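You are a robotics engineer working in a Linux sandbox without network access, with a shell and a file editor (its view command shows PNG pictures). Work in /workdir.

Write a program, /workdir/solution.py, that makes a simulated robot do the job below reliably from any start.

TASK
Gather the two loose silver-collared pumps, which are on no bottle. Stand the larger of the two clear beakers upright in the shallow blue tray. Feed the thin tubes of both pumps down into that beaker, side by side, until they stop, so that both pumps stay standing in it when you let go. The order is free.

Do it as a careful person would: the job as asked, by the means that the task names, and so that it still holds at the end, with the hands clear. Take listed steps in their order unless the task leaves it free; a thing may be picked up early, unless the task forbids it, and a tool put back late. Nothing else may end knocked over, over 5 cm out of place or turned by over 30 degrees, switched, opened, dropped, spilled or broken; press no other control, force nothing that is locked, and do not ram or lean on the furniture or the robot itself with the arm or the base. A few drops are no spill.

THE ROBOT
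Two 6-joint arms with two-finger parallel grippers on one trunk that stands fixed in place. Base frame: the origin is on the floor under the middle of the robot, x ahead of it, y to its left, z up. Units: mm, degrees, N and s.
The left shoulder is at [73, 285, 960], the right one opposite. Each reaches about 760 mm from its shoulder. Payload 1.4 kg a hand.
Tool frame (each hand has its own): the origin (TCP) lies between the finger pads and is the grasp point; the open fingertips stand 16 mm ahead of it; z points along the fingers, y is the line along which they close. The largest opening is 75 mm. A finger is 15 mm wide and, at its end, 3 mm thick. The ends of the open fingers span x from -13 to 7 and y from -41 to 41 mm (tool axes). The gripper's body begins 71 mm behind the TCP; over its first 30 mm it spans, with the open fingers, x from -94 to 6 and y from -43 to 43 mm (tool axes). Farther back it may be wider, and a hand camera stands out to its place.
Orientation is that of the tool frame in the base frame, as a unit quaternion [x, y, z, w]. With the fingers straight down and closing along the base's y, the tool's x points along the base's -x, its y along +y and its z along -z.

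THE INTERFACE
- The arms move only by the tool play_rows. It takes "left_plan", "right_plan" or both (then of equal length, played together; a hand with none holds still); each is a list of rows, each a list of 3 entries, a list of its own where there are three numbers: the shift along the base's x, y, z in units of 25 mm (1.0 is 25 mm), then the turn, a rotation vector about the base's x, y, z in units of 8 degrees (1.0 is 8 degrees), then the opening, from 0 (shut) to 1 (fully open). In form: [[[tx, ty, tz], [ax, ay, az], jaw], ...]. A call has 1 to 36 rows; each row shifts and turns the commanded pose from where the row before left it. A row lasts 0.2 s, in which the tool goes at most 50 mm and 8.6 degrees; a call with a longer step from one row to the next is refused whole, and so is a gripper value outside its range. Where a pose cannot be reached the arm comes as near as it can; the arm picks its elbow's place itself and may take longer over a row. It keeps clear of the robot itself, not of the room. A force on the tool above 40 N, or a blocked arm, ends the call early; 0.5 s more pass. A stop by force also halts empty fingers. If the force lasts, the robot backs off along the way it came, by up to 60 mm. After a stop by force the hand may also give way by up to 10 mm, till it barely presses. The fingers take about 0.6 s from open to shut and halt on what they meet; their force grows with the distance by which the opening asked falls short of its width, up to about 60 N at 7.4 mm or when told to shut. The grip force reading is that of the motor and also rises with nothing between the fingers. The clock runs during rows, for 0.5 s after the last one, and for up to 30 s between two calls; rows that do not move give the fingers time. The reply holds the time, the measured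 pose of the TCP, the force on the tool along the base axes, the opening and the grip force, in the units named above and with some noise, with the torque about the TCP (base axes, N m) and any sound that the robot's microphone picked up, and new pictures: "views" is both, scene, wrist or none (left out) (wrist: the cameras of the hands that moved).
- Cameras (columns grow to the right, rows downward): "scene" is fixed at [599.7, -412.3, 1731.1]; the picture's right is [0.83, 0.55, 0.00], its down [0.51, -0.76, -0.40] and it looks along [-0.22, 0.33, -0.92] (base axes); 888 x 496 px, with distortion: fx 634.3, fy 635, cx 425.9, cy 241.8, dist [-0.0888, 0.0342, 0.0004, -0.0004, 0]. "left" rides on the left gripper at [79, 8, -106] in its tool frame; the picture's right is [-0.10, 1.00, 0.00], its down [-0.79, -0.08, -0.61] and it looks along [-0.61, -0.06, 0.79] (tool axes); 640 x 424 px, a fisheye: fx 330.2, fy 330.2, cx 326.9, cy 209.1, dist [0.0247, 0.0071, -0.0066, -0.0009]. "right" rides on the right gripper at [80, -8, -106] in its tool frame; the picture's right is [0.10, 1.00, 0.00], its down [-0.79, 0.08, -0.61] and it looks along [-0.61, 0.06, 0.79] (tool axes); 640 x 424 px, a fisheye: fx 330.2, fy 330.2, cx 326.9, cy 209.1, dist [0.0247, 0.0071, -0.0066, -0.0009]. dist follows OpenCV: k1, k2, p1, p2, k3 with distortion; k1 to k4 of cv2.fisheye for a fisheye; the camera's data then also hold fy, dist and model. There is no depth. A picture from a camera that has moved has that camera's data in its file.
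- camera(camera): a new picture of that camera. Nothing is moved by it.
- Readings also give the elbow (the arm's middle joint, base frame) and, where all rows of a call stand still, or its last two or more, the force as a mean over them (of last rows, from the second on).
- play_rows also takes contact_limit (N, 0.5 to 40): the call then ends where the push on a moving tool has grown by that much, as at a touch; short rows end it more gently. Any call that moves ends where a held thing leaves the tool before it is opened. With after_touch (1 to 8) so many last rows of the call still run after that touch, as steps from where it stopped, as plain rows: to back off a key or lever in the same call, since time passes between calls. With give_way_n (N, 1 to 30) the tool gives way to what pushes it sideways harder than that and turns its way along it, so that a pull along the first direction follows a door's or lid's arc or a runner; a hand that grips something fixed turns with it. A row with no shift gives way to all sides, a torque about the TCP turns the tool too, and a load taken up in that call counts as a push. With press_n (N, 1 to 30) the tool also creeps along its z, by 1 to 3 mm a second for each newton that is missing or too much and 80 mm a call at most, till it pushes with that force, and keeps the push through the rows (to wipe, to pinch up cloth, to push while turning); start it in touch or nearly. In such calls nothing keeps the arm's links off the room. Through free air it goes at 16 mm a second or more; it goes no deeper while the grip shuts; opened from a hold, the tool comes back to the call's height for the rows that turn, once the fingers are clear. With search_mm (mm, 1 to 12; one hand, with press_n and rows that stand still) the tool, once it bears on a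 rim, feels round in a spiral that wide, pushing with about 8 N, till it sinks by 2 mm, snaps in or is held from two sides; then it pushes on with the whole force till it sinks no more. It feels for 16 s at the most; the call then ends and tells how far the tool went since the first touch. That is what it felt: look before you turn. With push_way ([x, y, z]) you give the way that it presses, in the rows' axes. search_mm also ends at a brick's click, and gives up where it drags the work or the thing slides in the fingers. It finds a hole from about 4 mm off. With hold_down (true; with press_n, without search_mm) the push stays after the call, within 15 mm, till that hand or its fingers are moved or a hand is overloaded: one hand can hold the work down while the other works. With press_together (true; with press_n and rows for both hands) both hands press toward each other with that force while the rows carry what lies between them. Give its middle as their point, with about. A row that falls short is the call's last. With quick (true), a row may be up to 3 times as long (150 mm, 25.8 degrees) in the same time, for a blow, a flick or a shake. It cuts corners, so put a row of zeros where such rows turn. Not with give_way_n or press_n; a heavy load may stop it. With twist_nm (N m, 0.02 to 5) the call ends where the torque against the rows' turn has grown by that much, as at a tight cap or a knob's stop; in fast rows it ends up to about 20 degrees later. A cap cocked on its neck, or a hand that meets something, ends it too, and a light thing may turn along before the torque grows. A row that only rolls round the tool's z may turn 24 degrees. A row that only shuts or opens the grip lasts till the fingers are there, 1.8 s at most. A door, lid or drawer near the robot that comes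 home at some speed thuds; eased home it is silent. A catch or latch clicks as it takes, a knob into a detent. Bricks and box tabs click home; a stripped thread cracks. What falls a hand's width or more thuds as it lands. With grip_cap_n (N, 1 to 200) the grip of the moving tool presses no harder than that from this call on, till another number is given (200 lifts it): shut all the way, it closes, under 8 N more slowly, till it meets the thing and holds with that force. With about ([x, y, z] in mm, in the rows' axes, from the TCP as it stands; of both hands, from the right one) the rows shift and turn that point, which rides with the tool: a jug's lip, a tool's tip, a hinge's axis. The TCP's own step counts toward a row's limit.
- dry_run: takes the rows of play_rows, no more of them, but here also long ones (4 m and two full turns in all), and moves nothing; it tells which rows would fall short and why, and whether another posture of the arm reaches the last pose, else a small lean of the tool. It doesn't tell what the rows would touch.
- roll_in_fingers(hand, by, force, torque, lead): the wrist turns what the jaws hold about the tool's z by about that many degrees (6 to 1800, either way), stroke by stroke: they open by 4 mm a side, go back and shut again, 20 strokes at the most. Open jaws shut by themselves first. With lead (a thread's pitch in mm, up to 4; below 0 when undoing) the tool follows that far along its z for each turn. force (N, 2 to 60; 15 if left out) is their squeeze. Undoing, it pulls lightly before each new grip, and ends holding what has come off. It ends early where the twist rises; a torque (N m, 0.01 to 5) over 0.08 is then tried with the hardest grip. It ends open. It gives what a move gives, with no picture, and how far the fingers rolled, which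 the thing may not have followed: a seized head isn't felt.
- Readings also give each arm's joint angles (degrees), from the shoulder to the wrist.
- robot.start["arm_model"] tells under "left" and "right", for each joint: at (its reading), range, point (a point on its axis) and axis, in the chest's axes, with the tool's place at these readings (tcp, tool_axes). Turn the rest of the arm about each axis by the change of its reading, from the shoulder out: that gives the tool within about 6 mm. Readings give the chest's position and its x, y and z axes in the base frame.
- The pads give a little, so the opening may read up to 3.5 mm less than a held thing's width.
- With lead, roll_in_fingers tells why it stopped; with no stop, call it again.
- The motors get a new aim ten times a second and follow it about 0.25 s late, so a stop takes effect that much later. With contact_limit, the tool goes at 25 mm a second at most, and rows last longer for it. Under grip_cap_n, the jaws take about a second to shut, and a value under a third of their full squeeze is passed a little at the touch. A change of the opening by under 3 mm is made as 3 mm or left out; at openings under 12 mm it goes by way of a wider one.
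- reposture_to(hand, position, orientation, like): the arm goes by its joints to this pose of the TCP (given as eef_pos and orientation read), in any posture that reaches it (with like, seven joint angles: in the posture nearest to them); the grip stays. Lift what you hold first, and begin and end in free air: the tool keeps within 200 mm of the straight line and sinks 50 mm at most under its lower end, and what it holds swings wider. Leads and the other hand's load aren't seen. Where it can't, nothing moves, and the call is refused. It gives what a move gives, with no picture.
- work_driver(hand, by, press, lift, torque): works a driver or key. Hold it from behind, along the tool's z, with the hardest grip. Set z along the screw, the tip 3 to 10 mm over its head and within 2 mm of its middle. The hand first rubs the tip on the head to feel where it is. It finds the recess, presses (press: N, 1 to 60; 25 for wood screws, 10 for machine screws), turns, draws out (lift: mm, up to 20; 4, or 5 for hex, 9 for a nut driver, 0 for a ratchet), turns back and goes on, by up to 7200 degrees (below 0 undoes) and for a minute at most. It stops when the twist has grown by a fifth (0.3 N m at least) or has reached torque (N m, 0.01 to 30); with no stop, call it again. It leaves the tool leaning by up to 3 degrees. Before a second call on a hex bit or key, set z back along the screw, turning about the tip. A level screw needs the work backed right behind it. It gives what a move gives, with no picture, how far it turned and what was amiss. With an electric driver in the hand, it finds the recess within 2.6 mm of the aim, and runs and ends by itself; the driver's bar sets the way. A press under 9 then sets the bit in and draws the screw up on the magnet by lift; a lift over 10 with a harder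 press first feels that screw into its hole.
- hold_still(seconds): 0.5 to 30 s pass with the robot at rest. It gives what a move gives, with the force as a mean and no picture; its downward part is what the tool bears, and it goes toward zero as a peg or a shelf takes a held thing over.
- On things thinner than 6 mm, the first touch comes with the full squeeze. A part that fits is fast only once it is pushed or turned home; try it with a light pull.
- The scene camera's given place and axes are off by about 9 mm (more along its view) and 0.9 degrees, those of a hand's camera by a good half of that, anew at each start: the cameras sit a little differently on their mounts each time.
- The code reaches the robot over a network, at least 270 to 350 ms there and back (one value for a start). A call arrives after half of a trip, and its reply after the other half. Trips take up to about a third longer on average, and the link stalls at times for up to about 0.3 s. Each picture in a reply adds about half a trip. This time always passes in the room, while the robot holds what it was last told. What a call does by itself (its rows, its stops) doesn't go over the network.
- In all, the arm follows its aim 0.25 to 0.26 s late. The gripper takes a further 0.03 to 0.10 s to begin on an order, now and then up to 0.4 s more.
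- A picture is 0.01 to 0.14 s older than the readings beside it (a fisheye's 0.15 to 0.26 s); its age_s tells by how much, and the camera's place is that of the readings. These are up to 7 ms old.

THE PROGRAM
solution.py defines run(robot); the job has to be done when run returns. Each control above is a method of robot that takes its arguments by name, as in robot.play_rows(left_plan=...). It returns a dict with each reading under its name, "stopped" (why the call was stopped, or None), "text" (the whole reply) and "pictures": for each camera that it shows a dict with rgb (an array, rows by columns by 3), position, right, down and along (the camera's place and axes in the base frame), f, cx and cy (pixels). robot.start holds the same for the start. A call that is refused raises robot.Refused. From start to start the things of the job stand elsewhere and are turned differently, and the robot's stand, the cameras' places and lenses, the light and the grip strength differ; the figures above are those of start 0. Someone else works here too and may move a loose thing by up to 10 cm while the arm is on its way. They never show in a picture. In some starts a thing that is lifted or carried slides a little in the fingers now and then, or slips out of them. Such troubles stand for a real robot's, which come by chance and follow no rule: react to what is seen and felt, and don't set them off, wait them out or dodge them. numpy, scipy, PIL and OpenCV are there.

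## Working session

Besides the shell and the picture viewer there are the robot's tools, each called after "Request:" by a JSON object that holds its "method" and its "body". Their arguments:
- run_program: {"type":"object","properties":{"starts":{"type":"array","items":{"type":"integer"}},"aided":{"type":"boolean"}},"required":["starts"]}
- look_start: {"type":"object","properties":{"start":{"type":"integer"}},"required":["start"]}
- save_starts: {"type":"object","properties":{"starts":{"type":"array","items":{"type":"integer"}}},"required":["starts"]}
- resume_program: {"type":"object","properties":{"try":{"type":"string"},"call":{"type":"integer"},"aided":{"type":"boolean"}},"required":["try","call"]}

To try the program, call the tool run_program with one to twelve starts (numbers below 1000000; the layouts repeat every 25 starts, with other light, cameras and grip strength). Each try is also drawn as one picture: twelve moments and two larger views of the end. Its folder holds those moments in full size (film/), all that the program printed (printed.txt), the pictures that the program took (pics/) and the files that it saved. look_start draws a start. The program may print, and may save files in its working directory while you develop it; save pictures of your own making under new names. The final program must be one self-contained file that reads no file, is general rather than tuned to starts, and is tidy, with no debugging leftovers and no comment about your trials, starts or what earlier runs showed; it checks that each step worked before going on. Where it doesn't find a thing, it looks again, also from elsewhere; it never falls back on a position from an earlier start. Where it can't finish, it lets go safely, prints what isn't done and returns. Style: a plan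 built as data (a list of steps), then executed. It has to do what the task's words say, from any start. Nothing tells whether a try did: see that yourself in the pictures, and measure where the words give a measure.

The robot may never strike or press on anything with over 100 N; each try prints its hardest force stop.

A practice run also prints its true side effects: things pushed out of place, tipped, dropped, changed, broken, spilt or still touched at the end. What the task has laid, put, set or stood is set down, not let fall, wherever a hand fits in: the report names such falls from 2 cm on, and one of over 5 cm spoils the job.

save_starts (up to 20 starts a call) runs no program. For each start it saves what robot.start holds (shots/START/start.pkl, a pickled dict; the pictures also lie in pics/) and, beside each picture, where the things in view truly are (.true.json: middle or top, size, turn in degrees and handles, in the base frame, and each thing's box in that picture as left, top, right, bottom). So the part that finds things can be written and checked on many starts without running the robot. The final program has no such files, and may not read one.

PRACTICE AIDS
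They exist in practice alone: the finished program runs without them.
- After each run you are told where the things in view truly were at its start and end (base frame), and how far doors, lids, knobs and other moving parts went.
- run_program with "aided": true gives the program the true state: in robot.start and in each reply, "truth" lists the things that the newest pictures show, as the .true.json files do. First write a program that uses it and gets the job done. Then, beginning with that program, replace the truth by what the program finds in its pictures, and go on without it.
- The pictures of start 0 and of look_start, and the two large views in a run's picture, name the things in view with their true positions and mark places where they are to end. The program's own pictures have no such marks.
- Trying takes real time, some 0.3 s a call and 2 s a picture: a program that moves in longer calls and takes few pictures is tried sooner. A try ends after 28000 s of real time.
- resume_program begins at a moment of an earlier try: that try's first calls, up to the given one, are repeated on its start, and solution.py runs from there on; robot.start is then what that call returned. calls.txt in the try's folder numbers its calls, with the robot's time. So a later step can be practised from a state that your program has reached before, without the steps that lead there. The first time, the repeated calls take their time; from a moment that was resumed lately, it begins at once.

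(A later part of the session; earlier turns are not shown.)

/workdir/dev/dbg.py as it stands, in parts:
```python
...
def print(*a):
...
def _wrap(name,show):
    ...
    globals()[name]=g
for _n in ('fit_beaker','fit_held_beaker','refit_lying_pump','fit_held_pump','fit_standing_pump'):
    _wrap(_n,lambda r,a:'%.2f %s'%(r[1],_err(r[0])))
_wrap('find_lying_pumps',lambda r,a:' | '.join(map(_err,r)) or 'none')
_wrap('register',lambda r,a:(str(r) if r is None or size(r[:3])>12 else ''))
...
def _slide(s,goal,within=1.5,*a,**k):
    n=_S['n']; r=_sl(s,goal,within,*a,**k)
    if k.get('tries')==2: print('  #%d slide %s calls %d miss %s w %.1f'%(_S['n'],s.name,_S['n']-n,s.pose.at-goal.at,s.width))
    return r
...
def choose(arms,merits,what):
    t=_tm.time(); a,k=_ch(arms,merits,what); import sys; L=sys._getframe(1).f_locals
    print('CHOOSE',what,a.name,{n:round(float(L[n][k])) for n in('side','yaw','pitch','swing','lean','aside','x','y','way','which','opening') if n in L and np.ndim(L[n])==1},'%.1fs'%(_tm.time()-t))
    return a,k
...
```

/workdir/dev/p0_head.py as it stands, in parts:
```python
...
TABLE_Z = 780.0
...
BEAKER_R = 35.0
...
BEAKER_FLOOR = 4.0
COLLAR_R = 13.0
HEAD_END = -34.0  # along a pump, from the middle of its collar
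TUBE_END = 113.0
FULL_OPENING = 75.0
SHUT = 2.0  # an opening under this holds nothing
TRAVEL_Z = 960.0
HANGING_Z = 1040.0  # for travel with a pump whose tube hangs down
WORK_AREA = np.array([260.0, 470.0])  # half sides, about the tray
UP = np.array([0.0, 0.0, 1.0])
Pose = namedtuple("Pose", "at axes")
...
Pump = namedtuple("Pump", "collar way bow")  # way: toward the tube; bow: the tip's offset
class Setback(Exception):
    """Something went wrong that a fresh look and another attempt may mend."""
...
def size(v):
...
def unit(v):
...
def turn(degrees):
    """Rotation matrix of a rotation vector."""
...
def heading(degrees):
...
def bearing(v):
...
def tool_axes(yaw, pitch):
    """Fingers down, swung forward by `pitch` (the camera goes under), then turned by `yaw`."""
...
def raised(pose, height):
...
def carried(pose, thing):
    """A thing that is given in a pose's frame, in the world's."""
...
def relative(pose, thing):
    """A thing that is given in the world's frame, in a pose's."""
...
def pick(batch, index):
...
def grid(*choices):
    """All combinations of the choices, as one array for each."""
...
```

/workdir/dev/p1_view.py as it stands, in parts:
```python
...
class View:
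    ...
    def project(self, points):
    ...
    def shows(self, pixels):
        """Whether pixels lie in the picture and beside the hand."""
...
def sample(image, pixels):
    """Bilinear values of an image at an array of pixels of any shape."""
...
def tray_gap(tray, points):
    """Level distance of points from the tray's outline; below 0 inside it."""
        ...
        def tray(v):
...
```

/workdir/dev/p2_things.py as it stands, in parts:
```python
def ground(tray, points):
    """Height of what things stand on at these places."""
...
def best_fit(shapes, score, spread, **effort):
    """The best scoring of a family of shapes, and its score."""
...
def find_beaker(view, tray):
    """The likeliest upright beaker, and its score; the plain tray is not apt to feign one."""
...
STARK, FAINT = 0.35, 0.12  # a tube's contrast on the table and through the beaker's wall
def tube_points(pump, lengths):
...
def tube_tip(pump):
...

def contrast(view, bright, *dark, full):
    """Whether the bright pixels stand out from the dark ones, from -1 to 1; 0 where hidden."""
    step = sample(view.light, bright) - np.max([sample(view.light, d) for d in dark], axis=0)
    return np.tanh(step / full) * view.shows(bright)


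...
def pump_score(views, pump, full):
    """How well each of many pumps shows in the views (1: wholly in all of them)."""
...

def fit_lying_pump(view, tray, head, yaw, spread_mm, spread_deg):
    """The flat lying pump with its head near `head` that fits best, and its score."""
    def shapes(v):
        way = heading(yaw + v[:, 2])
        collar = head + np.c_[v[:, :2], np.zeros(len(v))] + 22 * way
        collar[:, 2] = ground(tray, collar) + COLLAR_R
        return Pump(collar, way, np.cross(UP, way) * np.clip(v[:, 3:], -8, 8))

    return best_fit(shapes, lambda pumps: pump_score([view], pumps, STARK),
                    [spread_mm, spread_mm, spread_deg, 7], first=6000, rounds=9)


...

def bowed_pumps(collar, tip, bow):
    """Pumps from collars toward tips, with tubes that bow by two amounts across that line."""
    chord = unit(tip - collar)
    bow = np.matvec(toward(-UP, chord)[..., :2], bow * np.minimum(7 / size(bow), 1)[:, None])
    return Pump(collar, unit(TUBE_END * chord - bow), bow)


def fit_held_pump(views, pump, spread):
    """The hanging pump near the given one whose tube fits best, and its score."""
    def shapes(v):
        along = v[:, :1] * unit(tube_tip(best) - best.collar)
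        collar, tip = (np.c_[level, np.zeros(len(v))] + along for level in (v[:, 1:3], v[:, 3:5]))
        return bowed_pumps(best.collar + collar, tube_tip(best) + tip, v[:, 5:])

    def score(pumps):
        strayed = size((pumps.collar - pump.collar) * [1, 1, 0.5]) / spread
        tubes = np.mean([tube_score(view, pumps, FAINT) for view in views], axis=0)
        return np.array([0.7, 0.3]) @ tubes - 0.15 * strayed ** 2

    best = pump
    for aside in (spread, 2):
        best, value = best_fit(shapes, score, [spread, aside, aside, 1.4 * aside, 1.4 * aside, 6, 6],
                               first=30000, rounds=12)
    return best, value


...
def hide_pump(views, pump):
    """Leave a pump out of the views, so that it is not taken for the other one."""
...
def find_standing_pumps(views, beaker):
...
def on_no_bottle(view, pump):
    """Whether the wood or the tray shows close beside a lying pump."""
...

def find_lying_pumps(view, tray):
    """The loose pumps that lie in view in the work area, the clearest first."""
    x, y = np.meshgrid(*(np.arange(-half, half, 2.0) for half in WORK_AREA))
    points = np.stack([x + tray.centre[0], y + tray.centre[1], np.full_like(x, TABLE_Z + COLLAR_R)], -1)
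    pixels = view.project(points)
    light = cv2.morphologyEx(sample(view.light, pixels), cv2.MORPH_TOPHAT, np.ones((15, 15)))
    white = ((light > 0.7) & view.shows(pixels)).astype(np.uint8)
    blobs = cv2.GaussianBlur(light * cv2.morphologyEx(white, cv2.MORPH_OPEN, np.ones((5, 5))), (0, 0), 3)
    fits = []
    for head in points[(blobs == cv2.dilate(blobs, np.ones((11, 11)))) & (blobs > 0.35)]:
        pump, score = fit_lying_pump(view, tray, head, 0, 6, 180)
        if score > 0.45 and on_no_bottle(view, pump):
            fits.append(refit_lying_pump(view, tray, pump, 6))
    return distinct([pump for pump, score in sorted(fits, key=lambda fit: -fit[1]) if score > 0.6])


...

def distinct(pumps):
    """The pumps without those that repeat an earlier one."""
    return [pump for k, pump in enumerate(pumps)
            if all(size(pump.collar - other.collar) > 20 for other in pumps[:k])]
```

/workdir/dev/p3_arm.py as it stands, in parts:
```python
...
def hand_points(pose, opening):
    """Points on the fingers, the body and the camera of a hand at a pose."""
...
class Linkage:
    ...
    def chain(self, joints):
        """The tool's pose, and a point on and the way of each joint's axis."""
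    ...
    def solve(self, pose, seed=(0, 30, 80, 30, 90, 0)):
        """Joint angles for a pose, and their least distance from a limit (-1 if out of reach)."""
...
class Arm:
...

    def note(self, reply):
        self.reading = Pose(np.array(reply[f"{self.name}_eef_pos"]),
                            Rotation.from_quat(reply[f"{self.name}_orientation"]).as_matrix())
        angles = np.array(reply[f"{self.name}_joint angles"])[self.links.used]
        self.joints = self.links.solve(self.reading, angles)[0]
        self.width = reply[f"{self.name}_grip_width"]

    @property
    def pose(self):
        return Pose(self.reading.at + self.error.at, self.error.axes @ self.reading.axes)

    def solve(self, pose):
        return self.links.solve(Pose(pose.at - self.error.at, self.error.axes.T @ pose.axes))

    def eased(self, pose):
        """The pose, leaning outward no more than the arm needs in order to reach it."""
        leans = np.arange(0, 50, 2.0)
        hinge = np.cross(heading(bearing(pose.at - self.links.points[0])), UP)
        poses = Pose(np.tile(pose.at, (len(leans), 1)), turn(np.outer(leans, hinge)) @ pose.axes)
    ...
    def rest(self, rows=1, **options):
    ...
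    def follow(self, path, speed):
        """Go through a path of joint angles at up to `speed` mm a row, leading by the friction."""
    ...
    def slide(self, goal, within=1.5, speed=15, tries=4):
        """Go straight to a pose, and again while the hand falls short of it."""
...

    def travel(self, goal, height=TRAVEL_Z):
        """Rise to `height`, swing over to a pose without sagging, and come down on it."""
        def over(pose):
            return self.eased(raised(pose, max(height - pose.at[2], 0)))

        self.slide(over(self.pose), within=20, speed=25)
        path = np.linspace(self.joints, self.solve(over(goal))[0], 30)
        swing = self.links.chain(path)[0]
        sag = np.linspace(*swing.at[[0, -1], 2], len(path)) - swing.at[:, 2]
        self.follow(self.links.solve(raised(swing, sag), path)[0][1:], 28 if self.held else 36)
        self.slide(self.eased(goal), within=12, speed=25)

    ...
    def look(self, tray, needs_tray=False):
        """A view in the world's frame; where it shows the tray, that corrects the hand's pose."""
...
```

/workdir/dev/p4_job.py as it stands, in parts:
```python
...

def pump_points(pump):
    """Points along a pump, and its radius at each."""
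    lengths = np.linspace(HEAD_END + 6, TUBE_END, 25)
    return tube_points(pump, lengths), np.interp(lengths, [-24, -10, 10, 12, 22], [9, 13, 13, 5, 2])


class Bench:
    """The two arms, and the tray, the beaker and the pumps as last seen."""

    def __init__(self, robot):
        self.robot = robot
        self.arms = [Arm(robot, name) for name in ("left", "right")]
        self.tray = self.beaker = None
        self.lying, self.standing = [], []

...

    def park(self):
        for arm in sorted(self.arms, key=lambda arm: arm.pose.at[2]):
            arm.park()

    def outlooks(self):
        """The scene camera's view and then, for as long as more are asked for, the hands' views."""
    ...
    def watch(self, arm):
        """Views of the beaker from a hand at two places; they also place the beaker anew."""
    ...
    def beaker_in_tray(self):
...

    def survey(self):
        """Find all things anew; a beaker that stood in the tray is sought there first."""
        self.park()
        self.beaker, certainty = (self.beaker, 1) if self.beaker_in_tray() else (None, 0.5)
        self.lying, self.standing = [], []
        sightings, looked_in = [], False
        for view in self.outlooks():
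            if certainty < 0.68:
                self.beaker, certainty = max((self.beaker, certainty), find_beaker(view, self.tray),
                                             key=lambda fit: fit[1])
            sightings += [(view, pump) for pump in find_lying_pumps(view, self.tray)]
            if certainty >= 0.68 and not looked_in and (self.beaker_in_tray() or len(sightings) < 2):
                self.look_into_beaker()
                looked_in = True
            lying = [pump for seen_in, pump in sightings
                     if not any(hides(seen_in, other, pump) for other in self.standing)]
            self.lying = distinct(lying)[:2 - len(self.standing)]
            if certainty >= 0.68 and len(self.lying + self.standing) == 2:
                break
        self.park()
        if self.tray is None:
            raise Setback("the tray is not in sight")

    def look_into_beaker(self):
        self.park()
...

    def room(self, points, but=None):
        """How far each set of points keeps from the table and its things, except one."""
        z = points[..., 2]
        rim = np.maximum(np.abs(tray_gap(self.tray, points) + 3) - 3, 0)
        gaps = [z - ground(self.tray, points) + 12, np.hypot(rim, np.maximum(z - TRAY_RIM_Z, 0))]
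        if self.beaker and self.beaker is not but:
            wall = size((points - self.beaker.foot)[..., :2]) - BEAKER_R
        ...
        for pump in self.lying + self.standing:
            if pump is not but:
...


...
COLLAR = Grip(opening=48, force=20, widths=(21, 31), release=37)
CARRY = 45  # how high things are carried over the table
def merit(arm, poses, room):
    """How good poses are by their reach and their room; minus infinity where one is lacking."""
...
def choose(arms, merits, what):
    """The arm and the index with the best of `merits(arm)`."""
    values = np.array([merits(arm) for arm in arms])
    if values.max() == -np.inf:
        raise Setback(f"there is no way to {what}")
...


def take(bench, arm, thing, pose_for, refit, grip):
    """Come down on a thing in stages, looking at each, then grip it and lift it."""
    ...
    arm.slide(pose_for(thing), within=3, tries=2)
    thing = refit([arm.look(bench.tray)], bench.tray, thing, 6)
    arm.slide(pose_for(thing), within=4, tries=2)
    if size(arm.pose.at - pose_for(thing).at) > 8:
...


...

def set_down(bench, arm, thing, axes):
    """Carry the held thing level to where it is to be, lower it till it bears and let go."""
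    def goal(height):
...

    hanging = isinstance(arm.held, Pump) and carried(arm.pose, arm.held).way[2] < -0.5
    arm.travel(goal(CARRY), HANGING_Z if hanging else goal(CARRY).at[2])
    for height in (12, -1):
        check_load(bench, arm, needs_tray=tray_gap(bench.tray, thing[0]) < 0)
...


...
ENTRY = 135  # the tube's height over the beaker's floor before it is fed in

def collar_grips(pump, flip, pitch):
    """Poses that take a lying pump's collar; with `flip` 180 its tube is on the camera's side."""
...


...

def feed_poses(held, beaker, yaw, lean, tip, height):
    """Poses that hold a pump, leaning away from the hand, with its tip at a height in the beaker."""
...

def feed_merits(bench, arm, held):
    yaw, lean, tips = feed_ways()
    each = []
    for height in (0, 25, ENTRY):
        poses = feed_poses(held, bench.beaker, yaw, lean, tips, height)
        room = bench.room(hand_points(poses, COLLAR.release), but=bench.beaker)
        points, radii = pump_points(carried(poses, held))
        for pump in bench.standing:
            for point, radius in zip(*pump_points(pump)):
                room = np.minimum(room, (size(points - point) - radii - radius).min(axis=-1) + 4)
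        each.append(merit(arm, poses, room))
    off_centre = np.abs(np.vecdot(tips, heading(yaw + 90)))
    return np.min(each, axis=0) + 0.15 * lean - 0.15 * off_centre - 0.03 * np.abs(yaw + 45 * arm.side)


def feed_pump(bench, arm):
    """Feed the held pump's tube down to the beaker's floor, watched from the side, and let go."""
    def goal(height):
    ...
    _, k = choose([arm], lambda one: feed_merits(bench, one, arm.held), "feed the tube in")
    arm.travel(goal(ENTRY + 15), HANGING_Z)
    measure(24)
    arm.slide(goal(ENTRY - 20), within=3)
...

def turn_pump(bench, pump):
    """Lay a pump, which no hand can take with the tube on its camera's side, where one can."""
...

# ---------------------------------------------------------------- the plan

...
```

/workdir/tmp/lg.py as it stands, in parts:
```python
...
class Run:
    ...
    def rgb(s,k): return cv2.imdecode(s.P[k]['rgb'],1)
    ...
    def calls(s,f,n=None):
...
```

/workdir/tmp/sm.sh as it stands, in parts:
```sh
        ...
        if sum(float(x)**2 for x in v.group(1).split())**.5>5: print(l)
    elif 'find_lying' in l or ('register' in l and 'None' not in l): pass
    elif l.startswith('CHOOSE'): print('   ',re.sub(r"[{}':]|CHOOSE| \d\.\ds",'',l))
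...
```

```bash
cd /workdir
python3 - <<'E'
p='/workdir/dev/p2_things.py'; s=open(p).read()
a=s.index('def fit_lying_pump'); b=s.index('def bowed_pumps')
s=s[:a]+'''def fit_loose_pump(views, pump, spread_mm, spread_deg):
    """The pump, shifted level and swung about its head, that fits best, and its score."""
    def shapes(v):
        way = turn(v[:, 2:3] * UP) @ pump.way
        collar = pump.collar + HEAD * (pump.way - way) + np.c_[v[:, :2], np.zeros(len(v))]
        return Pump(collar, way, np.cross(UP, way) * np.clip(v[:, 3:], -8, 8))

    return best_fit(shapes, lambda pumps: pump_score(views, pumps, STARK),
                    [spread_mm, spread_mm, spread_deg, 7], first=6000, rounds=9)


def refit_pump(views, tray, pump, spread):
    pump, score = fit_loose_pump(views, pump, spread, 8)
    if score < 0.4:
        raise Setback("the pump is not where it was")
    return pump


'''+s[b:]
s=s.replace('''def fit_held_pump(''','''def fit_propped_pump(views, pump):
    """The best fitting of the pumps that look like a flat one in the first view, and its score."""
    head = pump.collar + HEAD * pump.way
    sight = unit(views[0].origin - head)
    hinge = unit(np.cross(pump.way, sight))

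    def shapes(v):
        way = turn(v[:, :1] * hinge + v[:, 1:2] * sight) @ pump.way
        collar = head + (v[:, 2:5] + [55, 0, 0]) @ [sight / sight[2], hinge, pump.way] - HEAD * way
        return bowed_pumps(collar, collar + TUBE_END * way, v[:, 5:])

    def score(pumps):
        sunk = np.minimum(pumps.collar[:, 2] - 8, tube_tip(pumps)[:, 2] + 3) < TABLE_Z
        return pump_score(views, pumps, STARK) - sunk

    return best_fit(shapes, score, [75, 5, 60, 3, 6, 6, 6], first=40000, rounds=12)


def fit_held_pump(''')
a=s.index('def find_lying_pumps'); b=s.index('def distinct')
s=s[:a]+'''def white_heads(view, tray):
    """Where white things of a pump head's size show in the work area, if they lie flat."""
    x, y = np.meshgrid(*(np.arange(-half, half, 2.0) for half in WORK_AREA))
    points = tray.centre + np.stack([x, y, 0 * x], -1)
    points[..., 2] = ground(tray, points) + COLLAR_R
    pixels = view.project(points)
    light = cv2.morphologyEx(sample(view.light, pixels), cv2.MORPH_TOPHAT, np.ones((15, 15)))
    white = ((light > 0.6) & view.shows(pixels)).astype(np.uint8)
    blobs = cv2.GaussianBlur(light * cv2.morphologyEx(white, cv2.MORPH_OPEN, np.ones((5, 5))), (0, 0), 3)
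    return points[(blobs == cv2.dilate(blobs, np.ones((11, 11)))) & (blobs > 0.3)]


def find_loose_pumps(view, tray, close):
    """The loose pumps in view, the clearest first; `close` views tell how those at the tray rest."""
    fits = []
    for head in white_heads(view, tray):
        pump, score = fit_loose_pump([view], Pump(head - HEAD * heading(0), heading(0), np.zeros(3)), 6, 180)
        if score < 0.42 or not on_no_bottle(view, pump):
            continue
        pump, score = fit_loose_pump([view], pump, 6, 8)
        if close and tray_gap(tray, pump_points(pump)[0]).min() < 10:
            propped, value = fit_propped_pump([view, *close], pump)
            if value > max(0.45, fit_loose_pump([view, *close], pump, 4, 3)[1] + 0.08):
                pump, score = propped, value + 0.15
        fits.append((pump, score))
    return distinct([pump for pump, score in sorted(fits, key=lambda fit: -fit[1]) if score > 0.6])


'''+s[b:]
s=s.replace('''def contrast(view''','''def pump_points(pump):
    """Points along a pump, and its radius at each."""
    lengths = np.linspace(HEAD_END + 6, TUBE_END, 25)
    return tube_points(pump, lengths), np.interp(lengths, [-24, -10, 10, 12, 22], [9, 13, 13, 5, 2])


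def contrast(view''')
open(p,'w').write(s)

p='/workdir/dev/p0_head.py'; s=open(p).read()
s=s.replace("HEAD_END = -34.0  # along a pump, from the middle of its collar\n","HEAD_END = -34.0  # along a pump, from the middle of its collar\nHEAD = -22.0\n")
s=s.replace("HANGING_Z = 1040.0  # for travel with a pump whose tube hangs down\n","")
open(p,'w').write(s)

p='/workdir/dev/p3_arm.py'; s=open(p).read()
a=s.index('    def travel(self'); b=s.index('    def park(self')
s=s[:a]+'''    def over(self, pose, height):
        return self.eased(raised(pose, max(height - pose.at[2], 0)))

    def swing(self, goal, height):
        """Joint angles that lead from over the hand's pose to over another without sagging."""
        path = np.linspace(*(self.solve(self.over(pose, height))[0] for pose in (self.pose, goal)), 30)
        poses = self.links.chain(path)[0]
        sag = np.linspace(*poses.at[[0, -1], 2], len(path)) - poses.at[:, 2]
        return self.links.solve(raised(poses, sag), path)[0]

    def travel(self, goal, height=TRAVEL_Z):
        """Rise to `height`, swing over to a pose and come down on it."""
        path = self.swing(goal, height)
        self.slide(self.over(self.pose, height), within=10, speed=25, tries=2)
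        self.follow(path[1:], 28 if self.held else 36)
        self.slide(self.eased(goal), within=12, speed=25)

'''+s[b:]
s=s.replace('''    @property
    def pose(self):
        return Pose(self.reading.at + self.error.at, self.error.axes @ self.reading.axes)
''','''    def corrected(self, reading):
        return Pose(reading.at + self.error.at, self.error.axes @ reading.axes)

    @property
    def pose(self):
        return self.corrected(self.reading)
''')
open(p,'w').write(s)

p='/workdir/dev/p4_job.py'; s=open(p).read()
a=s.index('def pump_points'); b=s.index('class Bench')
s=s[:a]+s[b:]
a=s.index('    def survey(self)'); b=s.index('    def room(self')
s=s[:a]+'''    def survey(self):
        """Find all things anew; a beaker that stood in the tray is sought there first."""
        self.park()
        self.beaker, certainty = (self.beaker, 1) if self.beaker_in_tray() else (None, 0.5)
        self.lying, self.standing, close = [], [], []
        for view in self.outlooks():
            if certainty < SURE:
                self.beaker, certainty = max((self.beaker, certainty), find_beaker(view, self.tray),
                                             key=lambda fit: fit[1])
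            if certainty >= SURE and self.beaker_in_tray() and not close:
                self.park()
                close = self.watch(max(self.arms, key=lambda arm: arm.side * self.beaker.foot[1]))
                self.standing = find_standing_pumps(close, self.beaker)
                self.park()
            for pump in self.standing:
                hide_pump([view], pump)
            self.lying = distinct(self.lying + find_loose_pumps(view, self.tray, close))[:2 - len(self.standing)]
            if certainty >= SURE and len(self.lying + self.standing) == 2:
                break
        self.park()
        if self.tray is None:
            raise Setback("the tray is not in sight")

'''+s[b:]
s=s.replace("class Bench:","SURE = 0.68  # a beaker that scores less is sought from elsewhere too\n\n\nclass Bench:")
s=s.replace('''    thing = refit([arm.look(bench.tray)], bench.tray, thing, 6)
''','''    refit([arm.look(bench.tray)], bench.tray, thing, 6)
''')
s=s.replace('''def set_down(bench''','''def carry(bench, arm, goal):
    """Travel with the held thing no higher than the things on the way ask for."""
    beaker = isinstance(arm.held, Beaker)
    for height in np.arange(arm.pose.at[2], 1060, 12):
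        poses = arm.corrected(arm.links.chain(arm.swing(goal, height))[0])
        load = carried(poses, arm.held)
        if beaker:
            load = load.foot[:, None] + BEAKER_R * heading(np.arange(0, 360, 20))
        else:
            load = pump_points(load)[0]
        points = np.hstack([hand_points(poses, arm.width), load])
        if points[..., 2].min() > TABLE_Z + 25 and bench.room(points, bench.beaker if beaker else None).min() > 14:
            break
    arm.travel(goal, height)


def set_down(bench''')
s=s.replace('''    hanging = isinstance(arm.held, Pump) and carried(arm.pose, arm.held).way[2] < -0.5
    arm.travel(goal(CARRY), HANGING_Z if hanging else goal(CARRY).at[2])
''','''    carry(bench, arm, goal(CARRY))
''')
a=s.index('def collar_grips'); b=s.index('def feed_poses')
s=s[:a]+'''def collar_grips(pump, flip, tilt):
    """Poses that take a loose pump's collar; with `flip` 180 its tube is on the camera's side."""
    slope = np.degrees(np.arcsin(pump.way[..., 2]))
    axes = tool_axes(bearing(pump.way) + flip, tilt + slope * np.cos(np.radians(flip)))
    return Pose(pump.collar - axes @ [0, 0, 6.5], axes)


def grip_merits(bench, arm, pump, flip, tilt, but):
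    poses = collar_grips(pump, flip, tilt)
    room = [bench.room(hand_points(stage, COLLAR.opening), but) for stage in (poses, raised(poses, 35))]
    return merit(arm, poses, np.min(room, axis=0)) - 0.15 * np.abs(tilt)


def take_pump(bench, arm, pump, flip, tilt):
    take(bench, arm, pump, lambda seen: collar_grips(seen, flip, tilt), refit_pump, COLLAR)
    bench.lying = [one for one in bench.lying if one is not pump]


def feed_ways():
    """Ways to feed a tube in: the hand's yaw, the pump's lean and the tip's place on the floor."""
    yaw, lean, aside = grid(np.arange(-90, 91, 15), [14, 20, 26], [-14, -7, 0, 7, 14])
    tips = aside[:, None] * heading(yaw + 90) - np.sqrt(21 ** 2 - aside[:, None] ** 2) * heading(yaw)
    return yaw, lean, tips + BEAKER_FLOOR * UP


'''+s[b:]
a=s.index('def feed_merits'); b=s.index('def feed_pump')
s=s[:a]+'''def feed_merits(bench, arm, held):
    """How good the ways of feeding are; at a pinch, a standing pump may be brushed aside."""
    yaw, lean, tips = feed_ways()
    each = []
    for height in (0, 25, 60, ENTRY):
        poses = feed_poses(held, bench.beaker, yaw, lean, tips, height)
        room = bench.room(hand_points(poses, COLLAR.release), but=bench.beaker)
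        points, radii = pump_points(carried(poses, held))
        for pump in bench.standing:
            for point, radius in zip(*pump_points(pump)):
                room = np.minimum(room, (size(points - point) - radii - radius).min(axis=-1) + 4)
        each.append(merit(arm, poses, np.maximum(room, 1)) + np.minimum(room - 1, 0))
    off_centre = np.abs(np.vecdot(tips, heading(yaw + 90)))
    return np.min(each, axis=0) + 0.15 * lean - 0.15 * off_centre - 0.04 * np.abs(yaw + 70 * arm.side)


'''+s[b:]
s=s.replace('''    arm.travel(goal(ENTRY + 15), HANGING_Z)
''','''    beside = Pose(goal(45).at - 150 * heading(-80 * arm.side), goal(45).axes)
    if merit(arm, beside, bench.room(hand_points(beside, 30)) - 20) > 0:
        carry(bench, arm, beside)
    carry(bench, arm, goal(ENTRY + 15))
''')
a=s.index('def turn_pump'); b=s.index('# ---------------------------------------------------------------- the plan')
s=s[:a]+'''def handy_places(bench, pump):
    """Free places beside the tray from which a hand can feed a pump in, and how good each is."""
    x, y, way = grid([-30, 0, 30], [-260, -220, -180, 180, 220, 260], np.arange(0, 360, 15))
    collars = np.c_[bench.tray.centre[:2] + np.c_[x, y], np.full_like(x, TABLE_Z + COLLAR_R)]
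    laid = Pump(collars, heading(way), 0 * collars)
    points = pump_points(laid)[0]
    on_table = np.abs(points[..., 0] - bench.tray.centre[0]).max(axis=1) < 90
    free = np.minimum(bench.room(points, but=pump), 25)
    later = np.max([grip_merits(bench, arm, laid, 180, 5, pump) for arm in bench.arms], axis=0)
    good = on_table & (free > 18) & (later > 10)
    return pick(laid, good), (later + free - 0.01 * size(collars - pump.collar))[good]


def turn_pump(bench, pump):
    """Lay a pump, which no hand can take with the tube on its camera's side, where one can."""
    places, values = handy_places(bench, pump)
    flip, tilt = grid([0, 180], [-45, -30, -15, 0, 15, 30, 45])
    grip, place = (part.astype(int) for part in grid(range(len(flip)), range(len(values))))

    def merits(arm):
        here = grip_merits(bench, arm, pump, flip, tilt, pump)
        there = grip_merits(bench, arm, pick(places, place), flip[grip], tilt[grip], pump)
        return here[grip] + np.minimum(there, 14) + values[place]

    arm, k = choose(bench.arms, merits, "turn the pump round")
    laid, how = pick(places, place[k]), (flip[grip[k]], tilt[grip[k]])
    take_pump(bench, arm, pump, *how)
    set_down(bench, arm, laid, collar_grips(laid, *how).axes)


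def stand_pump(bench):
    """Take a loose pump and stand it in the beaker; if none lies right for that, turn one."""
    if not bench.lying:
        raise Setback("no loose pump is in sight")
    which, tilt = grid(range(len(bench.lying)), [-10, 0, 10, 20])
    pumps = [bench.lying[int(n)] for n in which]

    def merits(arm):
        values = []
        for pump, angle in zip(pumps, tilt):
            value = grip_merits(bench, arm, pump, 180, angle, pump)
            if value > -np.inf:
                value += feed_merits(bench, arm, relative(collar_grips(pump, 180, angle), pump)).max()
            values.append(value)
        return values

    try:
        arm, k = choose(bench.arms, merits, "take a pump")
    except Setback:
        bench.lying.reverse()
        turn_pump(bench, bench.lying[0])
    else:
        take_pump(bench, arm, pumps[k], 180, tilt[k])
        feed_pump(bench, arm)


'''+s[b:]
s=s.replace("        bench.lying.reverse()\n","")
s=s.replace("    if values.max() == -np.inf:","    if values.max(initial=-np.inf) == -np.inf:")
open(p,'w').write(s)
p='/workdir/dev/dbg.py'; s=open(p).read()
s=s.replace("'refit_lying_pump'","'fit_loose_pump','fit_propped_pump'").replace("_wrap('find_lying_pumps'","_wrap('find_loose_pumps'")
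s=s.replace("'pitch','swing'","'pitch','tilt_','swing'")
s=s.replace("if n in L and np.ndim(L[n])==1},","if n in L and np.ndim(L[n])==1},(L['flip'][L['grip'][k]],L['tilt'][L['grip'][k]],pick(L['places'],L['place'][k])[:2]) if 'grip' in L else L['tilt'][k] if 'tilt' in L else '',")
s=s.replace("if k.get('tries')==2: print(","if k.get('tries')==2 and within<5: print(")
s+='''
_ca=carry
def carry(b,a,g):
    t=_tm.time(); tr=a.travel
    def f(goal,h): print('  #%d carry from %.0f at %.0f to %.0f (%.1fs)'%(_S['n'],a.pose.at[2],h,goal.at[2],_tm.time()-t)); tr(goal,h)
    a.travel=f
    try: _ca(b,a,g)
    finally: del a.travel
'''
open(p,'w').write(s)
E
sed -i "s/elif 'find_lying' in l or/elif 'find_loose' in l or 'carry' in l or/" tmp/sm.sh
dev/build.sh
cat > tmp/t26.py <<'E'
exec(open('tmp/lg.py').read())
R=Run('runs/009_start6')
e,a,r=next(R.calls('find_lying_pumps',[131])); v,T=a
e2,a2,r2=next(R.calls('fit_standing_pump',[135])); close=a2[0]
hide_pump([v],r2[0]); hide_pump(close,r2[0])
t=time.time(); P=find_loose_pumps(v,T,close); print(P,time.time()-t); print(e['tp'])
class Rb: pass
rb=Rb(); rb.start={**pickle.load(open(R.d+'/log.pkl','rb'))[3],'pictures':{'left':{**R.P[0],'rgb':R.rgb(0)},'right':{**R.P[1],'rgb':R.rgb(1)}}}
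b=Bench(rb); b.tray=T; b.beaker=a2[1]; b.standing=[r2[0]]; b.lying=P
flip,tilt=grid([0,180],[-45,-30,-15,0,15,30,45])
for arm in b.arms: print(grip_merits(b,arm,P[0],flip,tilt,P[0]))
b.lying=[]
held=Pump(np.array([0,0,6.5]),np.array([1.,0,0]),np.zeros(3))
for d in (-45,-60,-75,-90):
  f=b.beaker.foot; b.standing=[pick(bowed_pumps((f+34*heading(d)+100*UP)[None],(f-28*heading(d)+5*UP)[None],np.ones((1,2))),0)]
  m=feed_merits(b,b.arms[1],held); y,l,tp=feed_ways(); k=np.argsort(-m)[:4]; print(d,m[k],y[k],l[k],np.vecdot(tp[k],heading(y[k]+90)))
E
python3 tmp/t26.py
```

```text
1345 solution.py
[Pump(collar=array([450.1,   9.1, 879.2]), way=array([ 0.5, -0.9, -0.1]), bow=array([-3.1, -1.1, -3. ]))] 3.027099132537842
[('Pump', array([450.3,  10. , 877.7]), array([ 0.5, -0.9, -0.1]), array([0., 0., 0.]))]
[-inf -inf -inf -inf -inf -inf -inf -inf -inf -inf -inf -inf -inf -inf]
[-inf -inf -inf -inf -inf -inf -inf -inf -inf -inf -inf -inf -inf -inf]
-45 [17.7 16.2 15.8 15.1] [60. 60. 45. 60.] [14. 20. 14. 26.] [14. 14. 14. 14.]
-60 [17.1 15.6 15.3 15.3] [45. 45. 30. 90.] [14. 20. 14. 26.] [14. 14. 14.  7.]
-75 [16.5 15.8 14.9 14.8] [30. 75. 30. 15.] [14. 26. 20. 14.] [14.  7. 14. 14.]
-90 [15.9 15.7 15.5 15.5] [15. 90. 90. 60.] [14. 26. 26. 26.] [ 14. -14.  14.   7.]
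```

```bash
cd /workdir && ls && cat dev/build.sh && wc -l dev/*.py && cat dev/p0_head.py
```

```text
dev
pics
runs
shots
solution.py
start0
tmp
#!/bin/bash
cd /workdir; cat dev/p[0-9]*.py > solution.py
[ "$1" = final ] || cat dev/dbg.py >> solution.py
python3 -m pyflakes solution.py 2>/dev/null; python3 -c "import ast;ast.parse(open('/workdir/solution.py').read())"; wc -l solution.py
  113 dev/dbg.py
   22 dev/e1.py
   30 dev/e2.py
    6 dev/e3.py
   88 dev/lib0.py
  118 dev/p0_head.py
  196 dev/p1_view.py
  279 dev/p2_things.py
  232 dev/p3_arm.py
  407 dev/p4_job.py
 1491 total
"""Stand the large beaker in the blue tray, then stand both loose pumps in the beaker.

The scene camera finds the things. Every hand picture is laid on the tray, whose size is
known, which tells where that hand truly is. Lengths are in mm and angles in degrees.
"""
import copy
from collections import namedtuple

import cv2
import numpy as np
from scipy.optimize import least_squares
from scipy.spatial.transform import Rotation

TABLE_Z = 780.0
TRAY_HALF = np.array([120.0, 95.0])
TRAY_CORNER = 13.0
TRAY_FLOOR_Z = 784.0
TRAY_RIM_Z = 802.0
BEAKER_R = 35.0
BEAKER_FOOT_R = 31.0
BEAKER_H = 88.0
BEAKER_FLOOR = 4.0
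COLLAR_R = 13.0
HEAD_END = -34.0  # along a pump, from the middle of its collar
HEAD = -22.0
TUBE_END = 113.0
FULL_OPENING = 75.0
SHUT = 2.0  # an opening under this holds nothing
TRAVEL_Z = 960.0
WORK_AREA = np.array([260.0, 470.0])  # half sides, about the tray
UP = np.array([0.0, 0.0, 1.0])

Pose = namedtuple("Pose", "at axes")
Tray = namedtuple("Tray", "centre yaw")
Beaker = namedtuple("Beaker", "foot axis")
Pump = namedtuple("Pump", "collar way bow")  # way: toward the tube; bow: the tip's offset


class Setback(Exception):
    """Something went wrong that a fresh look and another attempt may mend."""


# ---------------------------------------------------------------- geometry
# Most functions take one thing or a whole batch of them, stacked along the first axis.

def size(v):
    return np.linalg.norm(v, axis=-1)


def unit(v):
    return v / np.maximum(size(v), 1e-9)[..., None]


def turn(degrees):
    """Rotation matrix of a rotation vector."""
    return Rotation.from_rotvec(degrees, degrees=True).as_matrix()


def turn_of(matrix):
    return Rotation.from_matrix(matrix).as_rotvec(degrees=True)


def toward(a, b):
    """The least rotation that takes the direction a to b."""
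    axis = np.cross(a, b)
    return turn(unit(axis) * np.degrees(np.arctan2(size(axis), np.vecdot(a, b)))[..., None])


def heading(degrees):
    a = np.radians(degrees)
    return np.stack([np.cos(a), np.sin(a), 0 * a], -1)


def bearing(v):
    return np.degrees(np.arctan2(v[..., 1], v[..., 0]))


def tool_axes(yaw, pitch):
    """Fingers down, swung forward by `pitch` (the camera goes under), then turned by `yaw`."""
    return turn(np.multiply.outer(yaw, UP)) @ turn(np.multiply.outer(180 - pitch, [0, 1, 0]))


def raised(pose, height):
    return Pose(pose.at + np.multiply.outer(height, UP), pose.axes)


def backed(pose, length):
    """The pose, drawn back along the fingers."""
    return Pose(pose.at - length * pose.axes[..., 2], pose.axes)


def carried(pose, thing):
    """A thing that is given in a pose's frame, in the world's."""
    point, *ways = (np.matvec(pose.axes, part) for part in thing)
    return type(thing)(point + pose.at, *ways)


def relative(pose, thing):
    """A thing that is given in the world's frame, in a pose's."""
    point, *ways = thing
    return type(thing)(*(np.vecmat(part, pose.axes) for part in (point - pose.at, *ways)))


def placing(held, thing, axes):
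    """The pose, turned least from `axes`, that brings a held thing's place and axis to a thing's."""
    axes = toward(axes @ held[1], thing[1]) @ axes
    return Pose(thing[0] - axes @ held[0], axes)


def pick(batch, index):
    return type(batch)(*(part[index] for part in batch))


def grid(*choices):
    """All combinations of the choices, as one array for each."""
    return [part.ravel().astype(float) for part in np.meshgrid(*choices, indexing="ij")]
```

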